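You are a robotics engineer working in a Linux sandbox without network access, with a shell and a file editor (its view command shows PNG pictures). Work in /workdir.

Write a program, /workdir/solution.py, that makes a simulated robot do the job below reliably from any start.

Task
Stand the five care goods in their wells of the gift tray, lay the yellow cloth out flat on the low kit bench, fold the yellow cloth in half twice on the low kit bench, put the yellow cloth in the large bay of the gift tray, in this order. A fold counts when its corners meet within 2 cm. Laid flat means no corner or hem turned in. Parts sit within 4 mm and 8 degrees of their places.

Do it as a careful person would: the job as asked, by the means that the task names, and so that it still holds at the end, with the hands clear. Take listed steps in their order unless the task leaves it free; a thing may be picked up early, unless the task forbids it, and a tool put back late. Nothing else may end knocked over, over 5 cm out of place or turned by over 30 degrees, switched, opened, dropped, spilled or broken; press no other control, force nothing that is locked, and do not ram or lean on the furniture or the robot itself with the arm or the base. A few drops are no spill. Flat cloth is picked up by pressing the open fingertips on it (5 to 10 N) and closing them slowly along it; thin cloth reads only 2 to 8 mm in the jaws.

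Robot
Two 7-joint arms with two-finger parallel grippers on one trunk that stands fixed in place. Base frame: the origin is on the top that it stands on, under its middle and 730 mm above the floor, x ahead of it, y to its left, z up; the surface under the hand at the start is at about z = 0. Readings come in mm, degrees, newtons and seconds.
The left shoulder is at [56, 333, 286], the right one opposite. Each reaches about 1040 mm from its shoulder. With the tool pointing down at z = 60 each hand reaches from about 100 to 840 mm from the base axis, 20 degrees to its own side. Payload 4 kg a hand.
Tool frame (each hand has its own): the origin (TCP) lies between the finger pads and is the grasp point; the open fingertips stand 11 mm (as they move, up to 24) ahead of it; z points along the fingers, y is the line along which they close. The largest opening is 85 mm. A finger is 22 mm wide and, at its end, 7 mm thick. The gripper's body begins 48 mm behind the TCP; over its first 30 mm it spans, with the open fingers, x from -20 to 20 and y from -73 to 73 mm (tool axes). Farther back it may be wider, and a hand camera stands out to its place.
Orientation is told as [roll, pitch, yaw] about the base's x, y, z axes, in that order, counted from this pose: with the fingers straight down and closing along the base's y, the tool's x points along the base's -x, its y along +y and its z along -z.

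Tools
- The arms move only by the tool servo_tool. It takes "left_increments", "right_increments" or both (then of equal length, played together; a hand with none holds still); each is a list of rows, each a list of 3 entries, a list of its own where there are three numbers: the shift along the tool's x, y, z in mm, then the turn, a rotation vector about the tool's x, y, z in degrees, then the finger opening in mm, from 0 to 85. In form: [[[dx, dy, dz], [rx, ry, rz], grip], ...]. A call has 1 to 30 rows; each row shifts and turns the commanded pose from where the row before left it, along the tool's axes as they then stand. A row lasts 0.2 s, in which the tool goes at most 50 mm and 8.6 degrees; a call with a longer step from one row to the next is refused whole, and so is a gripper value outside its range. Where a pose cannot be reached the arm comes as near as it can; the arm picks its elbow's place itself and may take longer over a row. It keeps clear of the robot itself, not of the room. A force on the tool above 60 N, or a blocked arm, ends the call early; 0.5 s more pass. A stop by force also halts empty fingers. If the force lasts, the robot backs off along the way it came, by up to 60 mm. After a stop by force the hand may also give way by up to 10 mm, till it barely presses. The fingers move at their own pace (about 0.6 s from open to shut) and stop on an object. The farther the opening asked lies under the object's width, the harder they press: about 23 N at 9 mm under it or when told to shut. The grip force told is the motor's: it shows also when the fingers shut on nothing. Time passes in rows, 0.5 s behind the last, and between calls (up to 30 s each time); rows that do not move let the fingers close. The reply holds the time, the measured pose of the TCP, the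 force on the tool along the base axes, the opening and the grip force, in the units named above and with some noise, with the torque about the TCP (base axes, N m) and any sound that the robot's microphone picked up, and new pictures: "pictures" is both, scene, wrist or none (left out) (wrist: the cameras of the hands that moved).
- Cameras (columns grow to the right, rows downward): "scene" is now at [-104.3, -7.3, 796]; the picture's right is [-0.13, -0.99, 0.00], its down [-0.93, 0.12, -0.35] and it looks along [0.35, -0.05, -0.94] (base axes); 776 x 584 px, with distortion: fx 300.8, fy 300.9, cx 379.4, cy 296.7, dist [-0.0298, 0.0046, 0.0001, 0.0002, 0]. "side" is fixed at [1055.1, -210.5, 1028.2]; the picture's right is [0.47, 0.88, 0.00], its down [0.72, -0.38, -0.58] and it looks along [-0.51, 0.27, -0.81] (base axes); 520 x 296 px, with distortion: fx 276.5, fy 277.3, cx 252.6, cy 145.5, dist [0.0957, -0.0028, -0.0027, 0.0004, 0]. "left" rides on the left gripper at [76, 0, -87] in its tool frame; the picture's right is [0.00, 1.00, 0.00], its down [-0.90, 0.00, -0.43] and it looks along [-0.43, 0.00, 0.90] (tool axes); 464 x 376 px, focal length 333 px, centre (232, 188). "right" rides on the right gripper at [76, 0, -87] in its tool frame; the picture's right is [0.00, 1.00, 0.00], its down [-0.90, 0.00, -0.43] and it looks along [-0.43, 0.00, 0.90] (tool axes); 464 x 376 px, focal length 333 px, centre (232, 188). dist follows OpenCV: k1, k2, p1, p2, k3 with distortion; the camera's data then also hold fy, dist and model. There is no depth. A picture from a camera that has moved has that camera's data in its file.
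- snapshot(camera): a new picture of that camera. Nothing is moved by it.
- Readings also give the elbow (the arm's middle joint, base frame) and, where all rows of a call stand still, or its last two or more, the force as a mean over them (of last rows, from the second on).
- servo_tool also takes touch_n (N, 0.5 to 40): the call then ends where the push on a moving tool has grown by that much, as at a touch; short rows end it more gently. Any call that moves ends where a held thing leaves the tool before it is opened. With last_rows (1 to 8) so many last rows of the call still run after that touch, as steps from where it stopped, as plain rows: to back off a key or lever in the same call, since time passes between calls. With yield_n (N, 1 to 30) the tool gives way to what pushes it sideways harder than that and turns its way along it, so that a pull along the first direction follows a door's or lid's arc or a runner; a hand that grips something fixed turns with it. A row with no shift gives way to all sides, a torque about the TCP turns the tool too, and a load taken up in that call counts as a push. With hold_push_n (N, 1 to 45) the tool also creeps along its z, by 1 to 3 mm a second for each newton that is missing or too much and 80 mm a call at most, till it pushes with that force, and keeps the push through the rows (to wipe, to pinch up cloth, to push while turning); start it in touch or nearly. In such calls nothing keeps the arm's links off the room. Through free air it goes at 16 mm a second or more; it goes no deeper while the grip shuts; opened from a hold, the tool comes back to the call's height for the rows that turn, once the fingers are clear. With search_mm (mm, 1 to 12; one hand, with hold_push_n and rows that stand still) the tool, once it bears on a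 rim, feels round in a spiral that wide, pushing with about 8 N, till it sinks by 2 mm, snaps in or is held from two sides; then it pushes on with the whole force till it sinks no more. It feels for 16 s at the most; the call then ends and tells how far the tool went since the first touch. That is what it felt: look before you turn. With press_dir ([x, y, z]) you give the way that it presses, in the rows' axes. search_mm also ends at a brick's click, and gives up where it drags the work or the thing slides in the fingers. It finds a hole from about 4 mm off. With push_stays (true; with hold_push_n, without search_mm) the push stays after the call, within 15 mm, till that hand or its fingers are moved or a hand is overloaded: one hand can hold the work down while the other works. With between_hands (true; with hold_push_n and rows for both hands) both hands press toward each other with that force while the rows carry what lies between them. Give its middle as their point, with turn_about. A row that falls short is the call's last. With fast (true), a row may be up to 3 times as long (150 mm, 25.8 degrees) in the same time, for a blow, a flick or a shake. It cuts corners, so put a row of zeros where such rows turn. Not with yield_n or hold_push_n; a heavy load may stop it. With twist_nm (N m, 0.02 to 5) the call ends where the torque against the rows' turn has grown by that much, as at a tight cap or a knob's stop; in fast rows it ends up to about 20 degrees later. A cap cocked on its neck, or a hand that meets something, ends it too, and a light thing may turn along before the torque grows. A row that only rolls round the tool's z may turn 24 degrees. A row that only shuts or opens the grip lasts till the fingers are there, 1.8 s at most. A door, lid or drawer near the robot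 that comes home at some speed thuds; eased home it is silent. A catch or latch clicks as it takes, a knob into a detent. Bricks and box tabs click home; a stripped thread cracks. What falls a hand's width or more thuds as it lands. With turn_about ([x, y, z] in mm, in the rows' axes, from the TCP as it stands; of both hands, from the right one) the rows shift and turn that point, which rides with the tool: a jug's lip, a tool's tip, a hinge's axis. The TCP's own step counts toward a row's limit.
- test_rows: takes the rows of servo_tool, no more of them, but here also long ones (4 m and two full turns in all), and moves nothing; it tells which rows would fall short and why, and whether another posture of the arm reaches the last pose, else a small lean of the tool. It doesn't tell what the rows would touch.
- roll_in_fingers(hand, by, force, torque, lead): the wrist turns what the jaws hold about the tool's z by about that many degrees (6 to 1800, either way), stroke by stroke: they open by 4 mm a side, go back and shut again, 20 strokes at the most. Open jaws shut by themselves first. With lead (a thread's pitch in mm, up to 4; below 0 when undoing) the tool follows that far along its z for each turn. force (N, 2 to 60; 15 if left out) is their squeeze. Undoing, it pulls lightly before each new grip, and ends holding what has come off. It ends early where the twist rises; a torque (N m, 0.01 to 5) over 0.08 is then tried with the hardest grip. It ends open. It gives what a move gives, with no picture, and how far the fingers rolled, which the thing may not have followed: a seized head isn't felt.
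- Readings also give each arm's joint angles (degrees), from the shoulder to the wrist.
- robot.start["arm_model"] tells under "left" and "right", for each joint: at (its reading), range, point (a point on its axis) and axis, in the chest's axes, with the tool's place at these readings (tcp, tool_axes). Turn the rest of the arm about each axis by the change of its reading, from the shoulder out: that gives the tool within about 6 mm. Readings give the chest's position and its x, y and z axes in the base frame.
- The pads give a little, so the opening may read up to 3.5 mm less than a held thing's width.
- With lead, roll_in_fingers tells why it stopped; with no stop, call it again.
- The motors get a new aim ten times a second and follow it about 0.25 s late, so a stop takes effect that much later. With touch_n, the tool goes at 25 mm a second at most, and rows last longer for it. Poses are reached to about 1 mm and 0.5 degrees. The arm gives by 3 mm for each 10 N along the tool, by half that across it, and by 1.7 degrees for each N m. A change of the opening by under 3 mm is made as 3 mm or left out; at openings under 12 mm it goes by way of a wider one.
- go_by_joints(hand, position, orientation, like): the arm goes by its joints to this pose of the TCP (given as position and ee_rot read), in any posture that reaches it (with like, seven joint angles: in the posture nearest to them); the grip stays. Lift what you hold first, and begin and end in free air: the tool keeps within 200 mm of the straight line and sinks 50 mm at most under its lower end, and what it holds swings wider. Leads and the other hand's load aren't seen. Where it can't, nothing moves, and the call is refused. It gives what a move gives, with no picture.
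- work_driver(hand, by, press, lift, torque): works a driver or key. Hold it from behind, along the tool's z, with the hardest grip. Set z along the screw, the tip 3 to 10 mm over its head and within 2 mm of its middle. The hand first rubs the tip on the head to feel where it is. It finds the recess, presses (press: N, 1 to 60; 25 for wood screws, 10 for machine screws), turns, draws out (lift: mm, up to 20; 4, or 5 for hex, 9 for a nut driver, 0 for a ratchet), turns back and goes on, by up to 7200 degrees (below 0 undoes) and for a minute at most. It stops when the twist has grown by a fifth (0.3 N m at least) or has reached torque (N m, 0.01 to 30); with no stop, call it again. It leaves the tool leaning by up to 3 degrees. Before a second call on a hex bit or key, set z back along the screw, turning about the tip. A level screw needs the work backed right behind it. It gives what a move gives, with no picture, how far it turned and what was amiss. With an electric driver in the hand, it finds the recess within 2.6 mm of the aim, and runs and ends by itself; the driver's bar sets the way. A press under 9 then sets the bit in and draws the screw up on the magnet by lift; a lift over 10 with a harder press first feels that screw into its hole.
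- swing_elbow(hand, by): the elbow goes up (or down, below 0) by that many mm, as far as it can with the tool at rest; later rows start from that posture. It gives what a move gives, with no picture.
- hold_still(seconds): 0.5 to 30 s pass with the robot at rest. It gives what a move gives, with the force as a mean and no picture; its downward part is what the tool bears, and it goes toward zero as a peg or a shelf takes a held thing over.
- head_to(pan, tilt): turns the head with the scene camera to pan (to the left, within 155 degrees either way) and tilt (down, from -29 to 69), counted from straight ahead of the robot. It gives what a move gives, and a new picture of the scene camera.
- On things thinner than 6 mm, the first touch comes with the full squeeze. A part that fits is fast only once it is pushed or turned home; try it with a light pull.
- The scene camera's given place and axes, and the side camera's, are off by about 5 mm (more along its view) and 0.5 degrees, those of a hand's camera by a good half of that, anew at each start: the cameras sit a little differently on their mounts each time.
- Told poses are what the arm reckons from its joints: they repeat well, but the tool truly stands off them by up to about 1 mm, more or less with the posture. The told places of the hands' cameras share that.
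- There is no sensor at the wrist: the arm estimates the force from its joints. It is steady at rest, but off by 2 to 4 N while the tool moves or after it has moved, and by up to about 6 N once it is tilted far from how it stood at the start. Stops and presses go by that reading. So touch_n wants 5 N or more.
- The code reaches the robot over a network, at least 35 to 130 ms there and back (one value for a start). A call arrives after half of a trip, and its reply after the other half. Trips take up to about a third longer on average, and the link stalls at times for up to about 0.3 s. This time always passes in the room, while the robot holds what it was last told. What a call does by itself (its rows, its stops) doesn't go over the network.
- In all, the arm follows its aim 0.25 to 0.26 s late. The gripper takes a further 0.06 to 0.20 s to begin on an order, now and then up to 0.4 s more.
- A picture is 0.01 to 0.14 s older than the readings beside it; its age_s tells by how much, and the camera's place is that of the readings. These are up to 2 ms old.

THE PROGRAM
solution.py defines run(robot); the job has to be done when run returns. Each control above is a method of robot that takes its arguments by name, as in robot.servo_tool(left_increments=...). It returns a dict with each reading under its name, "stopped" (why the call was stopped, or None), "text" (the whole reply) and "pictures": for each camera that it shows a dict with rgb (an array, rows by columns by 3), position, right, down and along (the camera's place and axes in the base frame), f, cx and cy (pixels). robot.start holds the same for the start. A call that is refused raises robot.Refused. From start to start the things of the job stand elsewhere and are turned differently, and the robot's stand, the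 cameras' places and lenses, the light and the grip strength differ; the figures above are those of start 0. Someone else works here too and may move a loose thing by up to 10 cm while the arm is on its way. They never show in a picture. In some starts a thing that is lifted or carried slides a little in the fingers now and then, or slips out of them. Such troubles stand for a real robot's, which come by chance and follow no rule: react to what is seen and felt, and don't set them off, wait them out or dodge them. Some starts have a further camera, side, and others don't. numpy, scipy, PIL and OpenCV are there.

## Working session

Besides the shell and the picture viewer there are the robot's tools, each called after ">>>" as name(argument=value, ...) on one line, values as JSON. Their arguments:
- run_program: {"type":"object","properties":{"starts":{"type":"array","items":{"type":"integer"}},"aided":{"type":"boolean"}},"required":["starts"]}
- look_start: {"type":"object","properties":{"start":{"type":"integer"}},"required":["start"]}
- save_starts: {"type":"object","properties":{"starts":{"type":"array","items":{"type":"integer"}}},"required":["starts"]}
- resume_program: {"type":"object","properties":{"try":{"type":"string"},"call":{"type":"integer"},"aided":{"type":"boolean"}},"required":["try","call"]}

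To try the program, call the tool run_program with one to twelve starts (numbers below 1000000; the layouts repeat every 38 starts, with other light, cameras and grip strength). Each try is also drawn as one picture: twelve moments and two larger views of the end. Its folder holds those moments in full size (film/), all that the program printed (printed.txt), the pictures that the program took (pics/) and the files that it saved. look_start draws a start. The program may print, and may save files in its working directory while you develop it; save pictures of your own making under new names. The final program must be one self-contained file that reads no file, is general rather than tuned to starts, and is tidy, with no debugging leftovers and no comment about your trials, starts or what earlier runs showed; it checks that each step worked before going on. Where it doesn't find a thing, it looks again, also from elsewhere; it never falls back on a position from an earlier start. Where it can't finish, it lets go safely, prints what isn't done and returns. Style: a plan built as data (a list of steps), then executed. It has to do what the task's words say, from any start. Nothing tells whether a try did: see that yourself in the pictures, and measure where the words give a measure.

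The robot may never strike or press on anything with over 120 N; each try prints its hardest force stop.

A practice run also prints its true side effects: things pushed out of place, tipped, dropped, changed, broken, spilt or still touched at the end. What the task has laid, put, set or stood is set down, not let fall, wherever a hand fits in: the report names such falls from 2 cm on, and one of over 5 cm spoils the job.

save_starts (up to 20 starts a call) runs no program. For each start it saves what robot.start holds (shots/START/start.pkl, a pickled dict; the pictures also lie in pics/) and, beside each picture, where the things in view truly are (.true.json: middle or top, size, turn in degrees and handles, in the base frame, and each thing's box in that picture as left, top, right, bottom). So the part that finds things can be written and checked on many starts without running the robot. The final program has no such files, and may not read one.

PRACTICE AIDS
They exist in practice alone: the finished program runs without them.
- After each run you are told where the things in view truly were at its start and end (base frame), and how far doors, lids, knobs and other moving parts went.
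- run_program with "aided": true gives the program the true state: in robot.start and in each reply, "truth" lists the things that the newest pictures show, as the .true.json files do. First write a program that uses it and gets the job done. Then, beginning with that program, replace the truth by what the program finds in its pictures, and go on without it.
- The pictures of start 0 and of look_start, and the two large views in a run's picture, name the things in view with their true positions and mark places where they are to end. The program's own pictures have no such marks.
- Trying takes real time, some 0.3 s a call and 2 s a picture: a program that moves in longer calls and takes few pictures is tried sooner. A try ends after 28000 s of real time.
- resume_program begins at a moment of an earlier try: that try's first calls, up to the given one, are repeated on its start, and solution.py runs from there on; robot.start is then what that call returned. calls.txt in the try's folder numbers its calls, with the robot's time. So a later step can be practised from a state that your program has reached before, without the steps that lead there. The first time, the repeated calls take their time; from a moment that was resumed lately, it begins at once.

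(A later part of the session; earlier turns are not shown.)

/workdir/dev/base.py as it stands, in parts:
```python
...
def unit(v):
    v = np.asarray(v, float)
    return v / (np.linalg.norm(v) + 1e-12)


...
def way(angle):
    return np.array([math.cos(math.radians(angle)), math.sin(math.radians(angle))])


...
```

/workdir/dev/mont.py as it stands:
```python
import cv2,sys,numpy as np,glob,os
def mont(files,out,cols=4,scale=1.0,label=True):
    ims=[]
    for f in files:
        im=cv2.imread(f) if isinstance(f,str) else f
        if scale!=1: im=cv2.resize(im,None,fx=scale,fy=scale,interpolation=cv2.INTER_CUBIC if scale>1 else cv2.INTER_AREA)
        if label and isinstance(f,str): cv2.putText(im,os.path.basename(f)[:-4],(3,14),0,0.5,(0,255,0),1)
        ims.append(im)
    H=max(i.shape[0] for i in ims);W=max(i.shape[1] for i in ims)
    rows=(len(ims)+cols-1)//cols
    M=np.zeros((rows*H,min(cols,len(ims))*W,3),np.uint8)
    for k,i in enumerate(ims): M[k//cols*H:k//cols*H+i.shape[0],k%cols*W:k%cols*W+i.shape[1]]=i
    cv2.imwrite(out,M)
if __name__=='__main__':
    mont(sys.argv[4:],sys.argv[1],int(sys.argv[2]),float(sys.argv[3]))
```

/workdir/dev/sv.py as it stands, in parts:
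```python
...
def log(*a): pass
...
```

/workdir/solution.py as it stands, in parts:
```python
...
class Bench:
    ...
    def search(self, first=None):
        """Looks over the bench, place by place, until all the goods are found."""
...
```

>>> run_program(starts=[0,12,8,37,25,27,36,17,30,22,5,14], aided=true)

```text
start 0: the program ran to its end; ended at 294 s after 98 calls; force stops 0; side effects: none; picture: runs/024_start0/film.png
truly, at the start (base frame, mm): tin of table wax middle [458.0, 497.0, 22.0], turned 179.0 degrees; small oil bottle middle [564.0, 493.0, 17.0], turned -140.0 degrees; turned wax dauber middle [375.0, 619.0, 36.0], turned 57.0 degrees; blue filler stick middle [345.0, 651.0, 33.0], turned -49.0 degrees; red rubbing block middle [421.0, 690.0, 24.0], turned -90.0 degrees; yellow cloth middle [648.0, 372.0, 18.0], its own corners [[719.0, 419.0, 1.0], [616.0, 445.0, 1.0], [555.0, 298.0, 1.0], [738.0, 358.0, 5.0]], 29% lying open; low kit bench top [304.0, 92.0, 0.0], turned -135.0 degrees; large bay of the gift tray top [297.0, 396.0, 6.0], turned -135.0 degrees; care goods board middle [426.0, 592.0, 10.0], turned -136.0 degrees; gift tray middle [322.0, 371.0, 13.0], turned -135.0 degrees
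truly, at the end (base frame, mm): tin of table wax middle [458.0, 497.0, 22.0], turned 179.0 degrees; small oil bottle middle [564.0, 493.0, 17.0], turned -140.0 degrees; turned wax dauber middle [375.0, 619.0, 36.0], turned 57.0 degrees; blue filler stick middle [345.0, 651.0, 33.0], turned -49.0 degrees; red rubbing block middle [421.0, 690.0, 24.0], turned -90.0 degrees; yellow cloth middle [295.0, 416.0, 9.0], its own corners [[302.0, 503.0, 7.0], [305.0, 509.0, 7.0], [306.0, 514.0, 9.0], [291.0, 472.0, 7.0]], 26% lying open; low kit bench top [304.0, 92.0, 0.0], turned -135.0 degrees; large bay of the gift tray top [297.0, 396.0, 6.0], turned -135.0 degrees; gift tray middle [322.0, 371.0, 13.0], turned -135.0 degrees; care goods board middle [426.0, 592.0, 10.0], turned -136.0 degrees; rough oak board middle [42.0, -651.0, 61.0], turned 45.0 degrees
[True, 7, 16, 45]

start 12: the program ran to its end; ended at 183 s after 63 calls; force stops 0; side effects: none; picture: runs/024_start12/film.png
truly, at the start (base frame, mm): tin of table wax middle [432.0, 716.0, 19.0], turned -56.0 degrees; small oil bottle middle [610.0, 517.0, 17.0], turned 52.0 degrees; turned wax dauber middle [476.0, 548.0, 36.0], turned 41.0 degrees; blue filler stick middle [361.0, 605.0, 33.0], turned -56.0 degrees; red rubbing block middle [487.0, 647.0, 24.0], turned 53.0 degrees; yellow cloth middle [653.0, 378.0, 21.0], its own corners [[686.0, 463.0, 1.0], [594.0, 410.0, 1.0], [607.0, 312.0, 4.0], [775.0, 390.0, 4.0]], 28% lying open; low kit bench top [304.0, 92.0, 0.0], turned -135.0 degrees; large bay of the gift tray top [297.0, 396.0, 6.0], turned -135.0 degrees; care goods board middle [437.0, 580.0, 10.0], turned -131.0 degrees; gift tray middle [322.0, 371.0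, 13.0], turned -135.0 degrees
truly, at the end (base frame, mm): tin of table wax middle [432.0, 716.0, 19.0], turned -56.0 degrees; small oil bottle middle [610.0, 517.0, 17.0], turned 52.0 degrees; turned wax dauber middle [476.0, 548.0, 36.0], turned 41.0 degrees; blue filler stick middle [361.0, 605.0, 33.0], turned -56.0 degrees; red rubbing block middle [487.0, 647.0, 24.0], turned 53.0 degrees; yellow cloth middle [451.0, -4.0, 2.0], its own corners [[486.0, -208.0, 1.0], [588.0, 5.0, 1.0], [418.0, 200.0, 1.0], [249.0, -34.0, 1.0]], 96% lying open; low kit bench top [304.0, 92.0, 0.0], turned -135.0 degrees; large bay of the gift tray top [297.0, 396.0, 6.0], turned -135.0 degrees; rough oak board middle [42.0, -651.0, 61.0], turned 45.0 degrees; gift tray middle [322.0, 371.0, 13.0], turned -135.0 degrees; oak pressure bar middle [424.0, -198.0, -205.0], turned -135.0 degrees; banding parts board middle [361.0, -134.0, -214.0], turned -135.0 degrees
[False]

start 8: the program ran to its end; ended at 184 s after 62 calls; force stops 0; side effects: none; picture: runs/024_start8/film.png
truly, at the start (base frame, mm): tin of table wax middle [482.0, 532.0, 22.0], turned -146.0 degrees; small oil bottle middle [382.0, 530.0, 51.0], turned 75.0 degrees; turned wax dauber middle [368.0, 645.0, 36.0], turned -80.0 degrees; blue filler stick middle [575.0, 571.0, 8.0], turned 46.0 degrees; red rubbing block middle [468.0, 694.0, 21.0], turned -79.0 degrees; yellow cloth middle [688.0, 380.0, 17.0], its own corners [[747.0, 449.0, 1.0], [637.0, 427.0, 1.0], [683.0, 343.0, 40.0], [764.0, 339.0, 1.0]], 29% lying open; low kit bench top [304.0, 92.0, 0.0], turned -135.0 degrees; large bay of the gift tray top [297.0, 396.0, 6.0], turned -135.0 degrees; care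 goods board middle [429.0, 594.0, 10.0], turned -132.0 degrees; gift tray middle [322.0, 371.0, 13.0], turned -135.0 degrees
truly, at the end (base frame, mm): tin of table wax middle [482.0, 532.0, 22.0], turned -146.0 degrees; small oil bottle middle [382.0, 530.0, 51.0], turned 75.0 degrees; turned wax dauber middle [368.0, 645.0, 36.0], turned -80.0 degrees; blue filler stick middle [575.0, 571.0, 8.0], turned 46.0 degrees; red rubbing block middle [468.0, 694.0, 21.0], turned -79.0 degrees; yellow cloth middle [391.0, -38.0, 2.0], its own corners [[192.0, -81.0, 2.0], [435.0, -229.0, 3.0], [590.0, 12.0, 1.0], [340.0, 155.0, 8.0]], 94% lying open; low kit bench top [304.0, 92.0, 0.0], turned -135.0 degrees; large bay of the gift tray top [297.0, 396.0, 6.0], turned -135.0 degrees; gift tray middle [322.0, 371.0, 13.0], turned -135.0 degrees
[False]

start 37: the program ran to its end; ended at 255 s after 83 calls; force stops 0; side effects: none; picture: runs/024_start37/film.png
truly, at the start (base frame, mm): tin of table wax middle [432.0, 492.0, 22.0], turned -139.0 degrees; small oil bottle middle [456.0, 593.0, 51.0], turned 39.0 degrees; turned wax dauber middle [362.0, 642.0, 36.0], turned 179.0 degrees; blue filler stick middle [508.0, 659.0, 24.0], turned 13.0 degrees; red rubbing block middle [526.0, 506.0, 21.0], turned -96.0 degrees; yellow cloth middle [644.0, 404.0, 15.0], its own corners [[708.0, 464.0, 4.0], [596.0, 466.0, 1.0], [607.0, 391.0, 37.0], [762.0, 391.0, 4.0]], 28% lying open; low kit bench top [304.0, 92.0, 0.0], turned -135.0 degrees; large bay of the gift tray top [297.0, 396.0, 6.0], turned -135.0 degrees; care goods board middle [426.0, 572.0, 10.0], turned -139.0 degrees; gift tray middle [322.0, 371.0, 13.0], turned -135.0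 degrees
truly, at the end (base frame, mm): tin of table wax middle [432.0, 492.0, 22.0], turned -139.0 degrees; small oil bottle middle [456.0, 593.0, 51.0], turned 39.0 degrees; turned wax dauber middle [362.0, 642.0, 36.0], turned 179.0 degrees; blue filler stick middle [508.0, 659.0, 24.0], turned 13.0 degrees; red rubbing block middle [526.0, 506.0, 21.0], turned -96.0 degrees; yellow cloth middle [406.0, -25.0, 8.0], its own corners [[326.0, 26.0, 4.0], [331.0, 30.0, 7.0], [308.0, -62.0, 1.0], [311.0, -73.0, 1.0]], 28% lying open; low kit bench top [304.0, 92.0, 0.0], turned -135.0 degrees; large bay of the gift tray top [297.0, 396.0, 6.0], turned -135.0 degrees; rough oak board middle [42.0, -651.0, 61.0], turned 45.0 degrees; banding parts board middle [361.0, -134.0, -214.0], turned -135.0 degrees; oak pressure bar middle [424.0, -198.0, -205.0], turned -135.0 degrees; gift tray middle [322.0, 371.0, 13.0], turned -135.0 degrees
[True, 8, 105]

start 25: the program ran to its end; ended at 324 s after 110 calls; force stops 0; side effects: none; picture: runs/024_start25/film.png
truly, at the start (base frame, mm): tin of table wax middle [475.0, 505.0, 22.0], turned -94.0 degrees; small oil bottle middle [468.0, 621.0, 51.0], turned 78.0 degrees; turned wax dauber middle [343.0, 611.0, 36.0], turned -62.0 degrees; blue filler stick middle [390.0, 477.0, 20.0], turned -80.0 degrees; red rubbing block middle [391.0, 687.0, 20.0], turned 81.0 degrees; yellow cloth middle [647.0, 441.0, 18.0], its own corners [[737.0, 504.0, 4.0], [605.0, 481.0, 1.0], [588.0, 437.0, 26.0], [730.0, 386.0, 5.0]], 23% lying open; low kit bench top [304.0, 92.0, 0.0], turned -135.0 degrees; large bay of the gift tray top [297.0, 396.0, 6.0], turned -135.0 degrees; care goods board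 middle [445.0, 576.0, 10.0], turned -139.0 degrees; gift tray middle [322.0, 371.0, 13.0], turned -135.0 degrees
truly, at the end (base frame, mm): tin of table wax middle [475.0, 505.0, 22.0], turned -94.0 degrees; small oil bottle middle [468.0, 621.0, 51.0], turned 78.0 degrees; turned wax dauber middle [343.0, 611.0, 36.0], turned -62.0 degrees; blue filler stick middle [390.0, 477.0, 20.0], turned -80.0 degrees; red rubbing block middle [391.0, 687.0, 20.0], turned 81.0 degrees; yellow cloth middle [297.0, 417.0, 9.0], its own corners [[296.0, 509.0, 7.0], [302.0, 487.0, 7.0], [299.0, 512.0, 7.0], [291.0, 513.0, 7.0]], 26% lying open; low kit bench top [304.0, 92.0, 0.0], turned -135.0 degrees; large bay of the gift tray top [297.0, 396.0, 6.0], turned -135.0 degrees; gift tray middle [322.0, 371.0, 13.0], turned -135.0 degrees; care goods board middle [445.0, 576.0, 10.0], turned -139.0 degrees; rough oak board middle [42.0, -651.0, 61.0], turned 45.0 degrees
[True, 12, 12, 28]

start 27: the program ran to its end; ended at 331 s after 114 calls; force stops 0; side effects: none; picture: runs/024_start27/film.png
truly, at the start (base frame, mm): tin of table wax middle [529.0, 521.0, 22.0], turned -87.0 degrees; small oil bottle middle [528.0, 631.0, 51.0], turned -2.0 degrees; turned wax dauber middle [417.0, 602.0, 36.0], turned -83.0 degrees; blue filler stick middle [435.0, 446.0, 24.0], turned 33.0 degrees; red rubbing block middle [339.0, 589.0, 22.0], turned -144.0 degrees; yellow cloth middle [635.0, 387.0, 16.0], its own corners [[717.0, 461.0, 2.0], [594.0, 429.0, 1.0], [609.0, 365.0, 39.0], [749.0, 369.0, 4.0]], 32% lying open; low kit bench top [304.0, 92.0, 0.0], turned -135.0 degrees; large bay of the gift tray top [297.0, 396.0, 6.0], turned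 -135.0 degrees; care goods board middle [467.0, 579.0, 10.0], turned -127.0 degrees; gift tray middle [322.0, 371.0, 13.0], turned -135.0 degrees
truly, at the end (base frame, mm): tin of table wax middle [529.0, 521.0, 22.0], turned -87.0 degrees; small oil bottle middle [528.0, 631.0, 51.0], turned -2.0 degrees; turned wax dauber middle [417.0, 602.0, 36.0], turned -83.0 degrees; blue filler stick middle [435.0, 446.0, 24.0], turned 33.0 degrees; red rubbing block middle [339.0, 589.0, 22.0], turned -144.0 degrees; yellow cloth middle [296.0, 363.0, 20.0], its own corners [[234.0, 309.0, 18.0], [250.0, 310.0, 24.0], [299.0, 517.0, 7.0], [292.0, 498.0, 7.0]], 34% lying open; low kit bench top [304.0, 92.0, 0.0], turned -135.0 degrees; large bay of the gift tray top [297.0, 396.0, 6.0], turned -135.0 degrees; gift tray middle [322.0, 371.0, 13.0], turned -135.0 degrees; care goods board middle [467.0, 579.0, 10.0], turned -127.0 degrees; rough oak board middle [42.0, -651.0, 61.0], turned 45.0 degrees
[True, 6, 15, 218]

start 36: the program ran to its end; ended at 257 s after 86 calls; force stops 0; side effects: none; picture: runs/024_start36/film.png
truly, at the start (base frame, mm): tin of table wax middle [478.0, 473.0, 22.0], turned -58.0 degrees; small oil bottle middle [530.0, 584.0, 51.0], turned 105.0 degrees; turned wax dauber middle [476.0, 742.0, 14.0], turned -47.0 degrees; blue filler stick middle [411.0, 620.0, 33.0], turned 8.0 degrees; red rubbing block middle [501.0, 658.0, 20.0], turned -28.0 degrees; yellow cloth middle [676.0, 370.0, 16.0], its own corners [[749.0, 432.0, 15.0], [631.0, 427.0, 1.0], [630.0, 357.0, 42.0], [788.0, 354.0, 5.0]], 26% lying open; low kit bench top [304.0, 92.0, 0.0], turned -135.0 degrees; large bay of the gift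 tray top [297.0, 396.0, 6.0], turned -135.0 degrees; care goods board middle [443.0, 567.0, 10.0], turned -133.0 degrees; gift tray middle [322.0, 371.0, 13.0], turned -135.0 degrees
truly, at the end (base frame, mm): tin of table wax middle [478.0, 473.0, 22.0], turned -58.0 degrees; small oil bottle middle [530.0, 584.0, 51.0], turned 105.0 degrees; turned wax dauber middle [476.0, 742.0, 14.0], turned -47.0 degrees; blue filler stick middle [411.0, 620.0, 33.0], turned 8.0 degrees; red rubbing block middle [501.0, 658.0, 20.0], turned -28.0 degrees; yellow cloth middle [402.0, -24.0, 8.0], its own corners [[324.0, 46.0, 1.0], [315.0, 19.0, 1.0], [305.0, -67.0, 1.0], [314.0, -79.0, 1.0]], 31% lying open; low kit bench top [304.0, 92.0, 0.0], turned -135.0 degrees; large bay of the gift tray top [297.0, 396.0, 6.0], turned -135.0 degrees; rough oak board middle [42.0, -651.0, 61.0], turned 45.0 degrees; banding parts board middle [361.0, -134.0, -214.0], turned -135.0 degrees; oak pressure bar middle [424.0, -198.0, -205.0], turned -135.0 degrees; gift tray middle [322.0, 371.0, 13.0], turned -135.0 degrees
[True, 7, 125]

start 17: the program ran to its end; ended at 311 s after 109 calls; force stops 0; side effects: none; picture: runs/024_start17/film.png
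truly, at the start (base frame, mm): tin of table wax middle [409.0, 514.0, 22.0], turned 29.0 degrees; small oil bottle middle [583.0, 581.0, 42.0], turned 27.0 degrees; turned wax dauber middle [505.0, 413.0, 14.0], turned 48.0 degrees; blue filler stick middle [464.0, 598.0, 33.0], turned -136.0 degrees; red rubbing block middle [542.0, 646.0, 13.0], turned 23.0 degrees; yellow cloth middle [634.0, 384.0, 16.0], its own corners [[715.0, 446.0, 1.0], [596.0, 433.0, 1.0], [519.0, 257.0, 1.0], [715.0, 322.0, 2.0]], 37% lying open; low kit bench top [304.0, 92.0, 0.0], turned -135.0 degrees; large bay of the gift tray top [297.0, 396.0, 6.0], turned -135.0 degrees; gift tray middle [322.0, 371.0, 13.0], turned -135.0 degrees; care goods board middle [437.0, 578.0, 10.0], turned -136.0 degrees
truly, at the end (base frame, mm): tin of table wax middle [409.0, 514.0, 22.0], turned 29.0 degrees; small oil bottle middle [583.0, 581.0, 42.0], turned 27.0 degrees; turned wax dauber middle [505.0, 413.0, 14.0], turned 48.0 degrees; blue filler stick middle [464.0, 598.0, 33.0], turned -136.0 degrees; red rubbing block middle [542.0, 646.0, 13.0], turned 23.0 degrees; yellow cloth middle [294.0, 407.0, 15.0], its own corners [[277.0, 504.0, 7.0], [273.0, 500.0, 9.0], [276.0, 498.0, 7.0], [279.0, 499.0, 7.0]], 22% lying open; low kit bench top [304.0, 92.0, 0.0], turned -135.0 degrees; large bay of the gift tray top [297.0, 396.0, 6.0], turned -135.0 degrees; gift tray middle [322.0, 371.0, 13.0], turned -135.0 degrees; care goods board middle [437.0, 578.0, 10.0], turned -136.0 degrees; rough oak board middle [42.0, -651.0, 61.0], turned 45.0 degrees
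[True, 5, 9, 6]

start 30: the program ran to its end; ended at 262 s after 84 calls; force stops 0; side effects: none; picture: runs/024_start30/film.png
truly, at the start (base frame, mm): tin of table wax middle [452.0, 464.0, 22.0], turned 153.0 degrees; small oil bottle middle [571.0, 590.0, 42.0], turned -30.0 degrees; turned wax dauber middle [392.0, 604.0, 36.0], turned -70.0 degrees; blue filler stick middle [494.0, 670.0, 24.0], turned 117.0 degrees; red rubbing block middle [296.0, 617.0, 13.0], turned -17.0 degrees; yellow cloth middle [667.0, 394.0, 18.0], its own corners [[714.0, 469.0, 1.0], [629.0, 400.0, 1.0], [611.0, 295.0, 1.0], [769.0, 431.0, 3.0]], 31% lying open; low kit bench top [304.0, 92.0, 0.0], turned -135.0 degrees; large bay of the gift tray top [297.0, 396.0, 6.0], turned -135.0 degrees; care goods board middle [435.0, 570.0, 10.0], turned -134.0 degrees; gift tray middle [322.0, 371.0, 13.0], turned -135.0 degrees
truly, at the end (base frame, mm): tin of table wax middle [452.0, 464.0, 22.0], turned 153.0 degrees; small oil bottle middle [571.0, 590.0, 42.0], turned -30.0 degrees; turned wax dauber middle [392.0, 604.0, 36.0], turned -70.0 degrees; blue filler stick middle [494.0, 670.0, 24.0], turned 117.0 degrees; red rubbing block middle [296.0, 617.0, 13.0], turned -17.0 degrees; yellow cloth middle [410.0, -39.0, 5.0], its own corners [[307.0, -20.0, 1.0], [354.0, 39.0, 1.0], [354.0, 51.0, 1.0], [307.0, -18.0, 1.0]], 31% lying open; low kit bench top [304.0, 92.0, 0.0], turned -135.0 degrees; large bay of the gift tray top [297.0, 396.0, 6.0], turned -135.0 degrees; rough oak board middle [42.0, -651.0, 61.0], turned 45.0 degrees; banding parts board middle [361.0, -134.0, -214.0], turned -135.0 degrees; oak pressure bar middle [424.0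, -198.0, -205.0], turned -135.0 degrees; gift tray middle [322.0, 371.0, 13.0], turned -135.0 degrees
[True, 7, 85]

start 22: the program ran to its end; ended at 164 s after 53 calls; force stops 0; side effects: none; picture: runs/024_start22/film.png
truly, at the start (base frame, mm): tin of table wax middle [482.0, 480.0, 19.0], turned 155.0 degrees; small oil bottle middle [604.0, 614.0, 17.0], turned -63.0 degrees; turned wax dauber middle [430.0, 684.0, 36.0], turned -168.0 degrees; blue filler stick middle [478.0, 585.0, 33.0], turned -44.0 degrees; red rubbing block middle [384.0, 508.0, 21.0], turned 57.0 degrees; yellow cloth middle [647.0, 413.0, 16.0], its own corners [[700.0, 495.0, 1.0], [602.0, 433.0, 1.0], [579.0, 312.0, 1.0], [767.0, 420.0, 2.0]], 32% lying open; low kit bench top [304.0, 92.0, 0.0], turned -135.0 degrees; large bay of the gift tray top [297.0, 396.0, 6.0], turned -135.0 degrees; care goods board middle [447.0, 589.0, 10.0], turned -150.0 degrees; gift tray middle [322.0, 371.0, 13.0], turned -135.0 degrees
truly, at the end (base frame, mm): tin of table wax middle [482.0, 480.0, 19.0], turned 155.0 degrees; small oil bottle middle [604.0, 614.0, 17.0], turned -63.0 degrees; turned wax dauber middle [430.0, 684.0, 36.0], turned -168.0 degrees; blue filler stick middle [478.0, 585.0, 33.0], turned -44.0 degrees; red rubbing block middle [384.0, 508.0, 21.0], turned 57.0 degrees; yellow cloth middle [448.0, -65.0, 1.0], its own corners [[509.0, 134.0, 2.0], [251.0, -5.0, 1.0], [387.0, -265.0, 1.0], [649.0, -128.0, 2.0]], 100% lying open; low kit bench top [304.0, 92.0, 0.0], turned -135.0 degrees; large bay of the gift tray top [297.0, 396.0, 6.0], turned -135.0 degrees; gift tray middle [322.0, 371.0, 13.0], turned -135.0 degrees
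[False]

start 5: the program ran to its end; ended at 308 s after 108 calls; force stops 0; side effects: none; picture: runs/024_start5/film.png
truly, at the start (base frame, mm): tin of table wax middle [481.0, 463.0, 19.0], turned 117.0 degrees; small oil bottle middle [463.0, 719.0, 42.0], turned 158.0 degrees; turned wax dauber middle [472.0, 581.0, 36.0], turned 100.0 degrees; blue filler stick middle [370.0, 538.0, 33.0], turned 68.0 degrees; red rubbing block middle [509.0, 655.0, 15.0], turned -136.0 degrees; yellow cloth middle [671.0, 348.0, 14.0], its own corners [[759.0, 429.0, 1.0], [618.0, 421.0, 1.0], [557.0, 255.0, 2.0], [739.0, 310.0, 1.0]], 37% lying open; low kit bench top [304.0, 92.0, 0.0], turned -135.0 degrees; large bay of the gift tray top [297.0, 396.0, 6.0], turned -135.0 degrees; care goods board middle [436.0, 576.0, 10.0], turned -133.0 degrees; gift tray middle [322.0, 371.0, 13.0], turned -135.0 degrees
truly, at the end (base frame, mm): tin of table wax middle [481.0, 463.0, 19.0], turned 117.0 degrees; small oil bottle middle [463.0, 719.0, 42.0], turned 158.0 degrees; turned wax dauber middle [472.0, 581.0, 36.0], turned 100.0 degrees; blue filler stick middle [370.0, 538.0, 33.0], turned 68.0 degrees; red rubbing block middle [509.0, 655.0, 15.0], turned -136.0 degrees; yellow cloth middle [289.0, 398.0, 15.0], its own corners [[305.0, 499.0, 7.0], [295.0, 491.0, 8.0], [345.0, 443.0, 7.0], [316.0, 497.0, 16.0]], 27% lying open; low kit bench top [304.0, 92.0, 0.0], turned -135.0 degrees; large bay of the gift tray top [297.0, 396.0, 6.0], turned -135.0 degrees; gift tray middle [322.0, 371.0, 13.0], turned -135.0 degrees; care goods board middle [436.0, 576.0, 10.0], turned -133.0 degrees; rough oak board middle [42.0, -651.0, 61.0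], turned 45.0 degrees
[True, 15, 27, 69]

start 14: the program ran to its end; ended at 210 s after 67 calls; force stops 0; side effects: none; picture: runs/024_start14/film.png
truly, at the start (base frame, mm): tin of table wax middle [557.0, 553.0, 22.0], turned -173.0 degrees; small oil bottle middle [480.0, 637.0, 51.0], turned 32.0 degrees; turned wax dauber middle [366.0, 563.0, 36.0], turned 142.0 degrees; blue filler stick middle [399.0, 597.0, 33.0], turned 3.0 degrees; red rubbing block middle [434.0, 700.0, 21.0], turned -158.0 degrees; yellow cloth middle [623.0, 375.0, 15.0], its own corners [[701.0, 450.0, 3.0], [584.0, 419.0, 1.0], [522.0, 288.0, 1.0], [747.0, 353.0, 3.0]], 35% lying open; low kit bench top [304.0, 92.0, 0.0], turned -135.0 degrees; large bay of the gift tray top [297.0, 396.0, 6.0], turned -135.0 degrees; care goods board middle [448.0, 566.0, 10.0], turned -142.0 degrees; gift tray middle [322.0, 371.0, 13.0], turned -135.0 degrees
truly, at the end (base frame, mm): tin of table wax middle [557.0, 553.0, 22.0], turned -173.0 degrees; small oil bottle middle [480.0, 637.0, 51.0], turned 32.0 degrees; turned wax dauber middle [366.0, 563.0, 36.0], turned 142.0 degrees; blue filler stick middle [399.0, 597.0, 33.0], turned 3.0 degrees; red rubbing block middle [434.0, 700.0, 21.0], turned -158.0 degrees; yellow cloth middle [418.0, -35.0, 5.0], its own corners [[424.0, 72.0, 1.0], [425.0, 72.0, 2.0], [329.0, 25.0, 1.0], [329.0, 14.0, 1.0]], 32% lying open; low kit bench top [304.0, 92.0, 0.0], turned -135.0 degrees; large bay of the gift tray top [297.0, 396.0, 6.0], turned -135.0 degrees; rough oak board middle [42.0, -651.0, 61.0], turned 45.0 degrees; banding parts board middle [361.0, -134.0, -214.0], turned -135.0 degrees; oak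 pressure bar middle [424.0, -198.0, -205.0], turned -135.0 degrees; gift tray middle [322.0, 371.0, 13.0], turned -135.0 degrees
[True, 6, 112]
```

```bash
cd /workdir/dev; export OMP_NUM_THREADS=1 OPENBLAS_NUM_THREADS=1; python3 t28.py 2 024; python3 t28.py 3 024; for s in 12 8 22; do echo == $s; grep -v "tip\|pair\|plan \[\|aim\|touch\|shut\|SEE" ../runs/024_start$s/log.txt | tail -12 | cut -c1-170; done
```

```text
24.0 7,0,14,50 f1 len -3/1/-1/1 lat -3/-4/-6/0 w [4.1,3.2] hang -9/0/-2/-1 end len -16/-4/-3/0 lat 0/-2/-8/-3 = 16
24.14 7,1,24,42 f1 len -2/2/-3/0 lat 0/-2/-8/-3 w [2.1,4.0] hang -45/0/0/-36 end len -58/0/0/-47 lat 0/-95/-96/0 = 112
24.17 7,1,14,50 f1 len 1/2/2/-3 lat 0/-4/-1/-1 w [3.7,2.4] hang -1/0/0/-7 end len -8/-4/0/-4 lat 0/-4/-3/-5 = 9
24.25 16,1,24,50 f1 len -1/-1/4/1 lat -6/-6/-11/0 w [4.1,3.0] hang -7/-3/0/-8 end len -10/-4/0/-6 lat -9/-9/-10/0 = 12
24.27 7,1,24,42 f1 len -2/2/0/2 lat -3/-1/0/0 w [2.8,2.4] hang -9/-1/-3/0 end len -15/-3/-1/0 lat -2/-1/0/0 = 15
24.30 7,0,24,50 f1 len -2/4/0/0 lat -3/-5/0/0 w [1.9,2.2] hang -39/0/-38/0 end len -47/0/-47/0 lat -12/-71/0/-69 = 85
24.36 7,0,14,50 f1 len -2/0/-4/2 lat 0/-4/-7/-3 w [2.4,2.9] hang -37/0/-1/-33 end len -54/0/-6/-40 lat 0/-113/-85/-6 = 125
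24.37 7,1,24,50 f1 len 0/0/-2/1 lat 0/-5/-9/-2 w [1.7,2.1] hang -36/0/0/-35 end len -37/0/-2/-28 lat 0/-93/-99/-8 = 105
24.5 16,1,24,50 f1 len 2/-3/3/-7 lat 0/0/-3/-2 w [2.8,2.8] hang -3/0/-16/-30 end len -15/0/-4/-21 lat 0/-12/0/0 = 27
24.0 along,55,66,8 16 shut 15(15)[4.3] z40 16(15) up 17(15)[4.3] laid 19(16) free 35(33) pat 45(45)
24.17 across,27,84,8 9 shut 22(5)[4.4] z40 22(6) up 21(16)[4.4] laid 22(10) free 9(8) pat 6(6)
24.25 along,55,66,8 12 shut 22(10)[3.7] z40 22(10) up 24(16)[3.3] laid 23(11) free 25(25) pat 28(28)
24.27 side,48,62,8 15 shut 18(16)[7.6] z40 47(23) up 250(18)[6.0] laid 195(195) free 210(210) pat 218(218)
24.5 along,45,56,12 27 shut 34(25)[2.4] z40 65(32) up 265(87)[2.4] laid 70(68) free 70(70) pat 69(69)
== 12
  try hang 184
  plan 527.1 [['right', 'left'], 88, 60, -90.0, 60]
 HOLD 1 [[520.0, -130.0], [527.0, 40.0]]
  up t148/363 |r [350, -125, 329] [0, 0, 150] F[2, 2, 0] w2.1 g25 |l [449, 46, 329] [0, 0, 150] F[-2, -1, 0] w2.1 g28 
  laid t155/383 |r [468, -192, 31] [0, 0, 150] F[1, 4, 1] w2.1 g26 |l [568, -22, 31] [0, 0, 150] F[-4, -3, 0] w2.1 g29 
SHEET 92 [409.2, -33.5] ([[464, -233, 1], [574, -5, 1], [376, 169, 1], [214, -74, 1]], 0.95)
 misfit [28.2, 13.2, 11.6] [6.3, 5.4, 20.8, 5.4]
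  try smooth 212
 HOLD 1 [[517.0, 42.0], [558.0, 71.0]]
  plan tow left [35.1, 35.1]
  towed t182/418 |l [557, 68, 25] [0, 0, 35] F[-1, 0, 8] w22.3 g1 
STEP lay_flat False 183.3 62
== 8
  plan 254.7 [['left', 'right'], 143, 105, 90.0, 60]
 HOLD 1 [[214.0, -103.0], [342.0, -201.0]]
  up t125/334 |l [366, 41, 329] [0, 0, 15] F[0, 0, 0] w2.0 g24 |r [415, -141, 328] [0, 0, -165] F[1, 1, 0] w3.6 g4 
  laid t132/367 |l [234, 6, 30] [0, 0, 15] F[1, 2, 1] w2.0 g24 |r [283, -175, 30] [0, 0, -165] F[2, -2, 1] w3.6 g5 
SHEET 47 [333.3, -60.0] ([[294, -189, 1], [293, -218, 1], [483, -6, 9], [200, 50, 11]], 0.51)
 misfit [172.2, 22.7, 72.9] [19.2, 32.4, 14.7, 0.9]
  try hang 120
  plan 559.1 [['right', 'left'], 165, 150, -90.0, 60]
 HOLD 1 [[427.0, -3.0], [255.0, 44.0]]
  up t172/431 |r [474, -97, 328] [-1, 0, -120] F[-6, 2, 0] w2.0 g24 |l [307, -2, 329] [-1, 0, 60] F[7, -3, 0] w3.6 g7 
  laid t179/449 |r [540, 20, 30] [0, 0, -120] F[-6, 4, 2] w2.3 g24 |l [373, 115, 31] [0, 0, 60] F[7, -6, 0] w4.0 g8 
STEP lay_flat False 183.9 61
== 22
SHEET 92 [395.9, -53.6] ([[471, 134, 5], [215, 7, 2], [339, -251, 1], [591, -110, 1]], 0.94)
 misfit [26.4, 10.6, 14.8] [3.8, 6.6, 7.0, 6.7]
  try smooth 207
 HOLD 1 [[563.0, -100.0], [611.0, -113.0]]
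  plan tow left [-15.5, -15.5]
  towed t138/360 |l [611, -114, 26] [0, 0, -15] F[-2, -1, 8] w22.2 g0 
SHEET 95 [441.4, -63.1] ([[503, 138, 2], [256, -6, 2], [378, -263, 1], [637, -126, 2]], 0.98)
 misfit [12.3, 5.1, 4.1] [4.0, 5.3, 5.1, 2.2]
  lack 20.1
 HOLD 1 [[282.0, -15.0], [605.0, -114.0]]
  plan stretch 4.9
STEP lay_flat False 164.1 52
```

```bash
cd /workdir/dev; export OMP_NUM_THREADS=1 OPENBLAS_NUM_THREADS=1
cat > t30.py <<'E'
# flat-state geometry vs fold-1 error, in the frame of fold 1
import sys,re,ast,glob,numpy as np
from sv import way,heading,unit
def C(l): return np.array(ast.literal_eval(re.search(r'\[\[.*?\]\]',l.replace(' ','')).group(0)),float)
f=lambda a:'/'.join(str(int(round(x))) for x in a)
for run in [r for n in sys.argv[1:] for r in sorted(glob.glob(f'/workdir/runs/{n}_start*'))]:
    T=open(run+'/log.txt').read()
    for m in re.finditer(r'STEP lay_flat True',T):
        c0=C([l for l in T[:m.start()].split('\n') if l.startswith('SHEET')][-1].split('(')[1])
        A,_,B=T[m.end():].partition('STEP fold_once')
        try:
            pick,ang,fw=map(float,re.findall(r"  plan \['.*\] (\S+) (\S+) (\S+)",A)[0]); H=C(re.findall(r'HOLD 1 (.*)',A)[0]); c1=C([l for l in A.split('\n') if l.startswith('SHEET')][-1].split('(')[1])
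        except Exception: continue
        u=unit(H[0]-H[1]); u*=np.sign(u@way(pick)); v=u@[[0,1],[-1,0]]*np.sign(fw); a,b=(c0[:,:2]-H.mean(0))@u,(c0[:,:2]-H.mean(0))@v
        o=sorted(range(4),key=lambda k:(a[k]<0,b[k]<0))  # left front, left back, right front, right back
        a1,b1=c1[o,:2]@way(ang),c1[o,:2]@way(ang+fw)
        print(run.split('/')[-1][1:].replace('_start','.').ljust(6),f(o),'flat along',f(np.abs(a[o])-147.5).ljust(12),'across',f(np.abs(b[o])-147.5).ljust(12),'| top-bottom out L,R',f([a1[1]-a1[0],a1[2]-a1[3]]).ljust(7),'pred',f([a[o][1]-a[o][0],a[o][2]-a[o][3]]).ljust(7),'long',f([b1[0]-b1[1],b1[2]-b1[3]]).ljust(6),'hems b,t',f([a1[0]-a1[2],a1[1]-a1[3]]),'z',f(c1[o,2]),'turn',int(ang-pick))
E
python3 t30.py 022 023 024
```

```text
22.0   1/2/0/3 flat along -3/2/2/-4    across -5/1/3/-2    | top-bottom out L,R 6/-4    pred 4/-5    long 9/0    hems b,t 292/293 z 1/1/1/7 turn -16
22.1   1/2/0/3 flat along -4/2/-1/-3   across -2/1/1/-3    | top-bottom out L,R 4/-4    pred 5/-2    long 1/1    hems b,t 293/293 z 1/1/1/6 turn 15
22.14  1/2/0/3 flat along -4/2/4/-2    across -4/1/-3/0    | top-bottom out L,R 10/-5   pred 6/-6    long 6/5    hems b,t 293/298 z 1/1/1/5 turn -30
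22.17  1/2/0/3 flat along 0/0/0/3      across -3/0/2/-2    | top-bottom out L,R 4/-1    pred 1/3     long 3/0    hems b,t 294/297 z 1/2/1/6 turn -1
22.20  3/2/0/1 flat along -1/3/2/-3    across -4/1/-1/0    | top-bottom out L,R 3/-2    pred 4/-6    long 3/0    hems b,t 296/297 z 1/1/1/2 turn 1
22.22  0/1/3/2 flat along -2/-1/3/0    across 3/-5/1/0     | top-bottom out L,R -5/1    pred 1/-4    long 2/2    hems b,t 298/294 z 1/3/1/1 turn -26
22.3   1/2/0/3 flat along -2/-1/-4/3   across 0/2/-5/-1    | top-bottom out L,R 5/-1    pred 1/7     long -1/13  hems b,t 292/297 z 1/1/1/2 turn 12
22.30  3/2/0/1 flat along -1/0/-4/-1   across 1/1/1/-2     | top-bottom out L,R -1/-4   pred 1/4     long 2/0    hems b,t 297/292 z 1/1/1/3 turn -16
22.5   0/3/1/2 flat along -2/-1/2/-1   across 2/-3/1/3     | top-bottom out L,R -5/1    pred 2/-3    long 2/2    hems b,t 296/292 z 1/9/1/2 turn -15
22.6   0/1/3/2 flat along 0/-5/-2/3    across 1/-1/-1/1    | top-bottom out L,R -6/1    pred -5/5    long 0/2    hems b,t 299/294 z 1/3/1/1 turn 15
22.9   0/1/3/2 flat along 3/-5/-6/4    across 0/1/-6/0     | top-bottom out L,R -6/8    pred -9/10   long 2/4    hems b,t 294/296 z 1/2/1/3 turn 30
23.10  1/2/0/3 flat along 1/-2/-2/-1   across 0/-3/0/-1    | top-bottom out L,R 1/-3    pred -2/1    long -1/3   hems b,t 293/291 z 1/2/1/4 turn -17
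23.11  0/1/3/2 flat along -2/-1/4/2    across 1/-1/-7/2    | top-bottom out L,R -3/3    pred 1/-2    long 2/11   hems b,t 298/298 z 1/2/1/1 turn 17
23.12  1/2/0/3 flat along -2/-2/1/0    across -2/2/2/-2    | top-bottom out L,R 5/-6    pred 0/-1    long 5/3    hems b,t 292/292 z 1/2/1/6 turn -23
23.2   1/0/2/3 flat along 0/0/-3/-1    across -3/-6/-4/-3  | top-bottom out L,R 3/-2    pred 0/2     long 1/4    hems b,t 293/294 z 1/1/1/11 turn 1
23.25  3/2/0/1 flat along 0/2/-6/-2    across 1/0/0/-2     | top-bottom out L,R 0/-4    pred 2/3     long 2/0    hems b,t 297/293 z 1/3/1/2 turn -14
23.27  3/2/0/1 flat along 1/1/-4/-3    across 3/-1/3/-4    | top-bottom out L,R -1/-4   pred -1/1    long 1/0    hems b,t 297/292 z 1/1/1/2 turn -16
23.36  1/2/0/3 flat along -2/-2/1/0    across -3/4/-5/-1   | top-bottom out L,R 6/-3    pred 0/-1    long 5/3    hems b,t 291/293 z 1/2/1/5 turn -31
23.37  1/2/0/3 flat along -3/-3/1/3    across -4/3/-7/-2   | top-bottom out L,R 5/-2    pred 0/2     long 5/3    hems b,t 293/295 z 1/2/1/5 turn -30
23.4   3/0/2/1 flat along 4/-5/-1/-4   across -2/2/1/-3    | top-bottom out L,R -1/-3   pred -9/-3   long 2/3    hems b,t 295/292 z 1/1/4/5 turn 19
23.7   0/1/3/2 flat along 6/-9/-7/3    across 0/0/-1/-3    | top-bottom out L,R -8/4    pred -15/10  long 4/6    hems b,t 297/293 z 1/2/1/1 turn -22
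23.8   1/2/0/3 flat along -6/1/-1/-10  across -4/-1/-5/-3  | top-bottom out L,R 6/-12   pred 6/-9    long 7/1    hems b,t 290/284 z 1/1/1/20 turn -32
24.0   1/2/0/3 flat along 2/-1/-2/-1   across -6/3/3/-3    | top-bottom out L,R 3/-4    pred -2/1    long 6/1    hems b,t 294/292 z 1/1/1/7 turn -12
24.14  1/2/0/3 flat along -1/-1/0/0    across -6/-1/1/-1   | top-bottom out L,R 3/-4    pred 0/0     long 5/2    hems b,t 293/293 z 1/1/1/4 turn -13
24.17  0/1/3/2 flat along 0/-1/1/-1    across 1/-2/2/1     | top-bottom out L,R -4/-1   pred -1/-1   long 0/4    hems b,t 297/292 z 1/3/1/1 turn 14
24.25  3/2/0/1 flat along 1/2/-8/-2    across 0/0/-2/-1    | top-bottom out L,R -3/0    pred 0/6     long 11/0   hems b,t 297/294 z 1/3/1/5 turn -16
24.27  3/2/0/1 flat along 1/1/-4/-2    across 3/-2/4/-6    | top-bottom out L,R -2/-5   pred 0/2     long 0/-2   hems b,t 298/291 z 1/1/1/3 turn -16
24.30  3/2/0/1 flat along -2/1/-4/-2   across 2/1/1/-2     | top-bottom out L,R 1/-6    pred 3/2     long 0/2    hems b,t 297/292 z 1/1/1/4 turn -15
24.36  1/2/0/3 flat along -4/-1/2/0    across -5/3/-5/0    | top-bottom out L,R 6/-2    pred 3/-1    long 4/4    hems b,t 291/294 z 1/2/1/4 turn 28
24.37  1/2/0/3 flat along -2/-2/0/3    across -4/3/-3/-1   | top-bottom out L,R 4/1     pred 0/3     long 6/5    hems b,t 291/296 z 1/1/1/7 turn 29
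24.5   0/3/1/2 flat along 1/-3/-1/0    across 4/-5/-1/-2   | top-bottom out L,R -10/5   pred -4/0    long 1/0    hems b,t 294/289 z 1/12/1/2 turn -1
```

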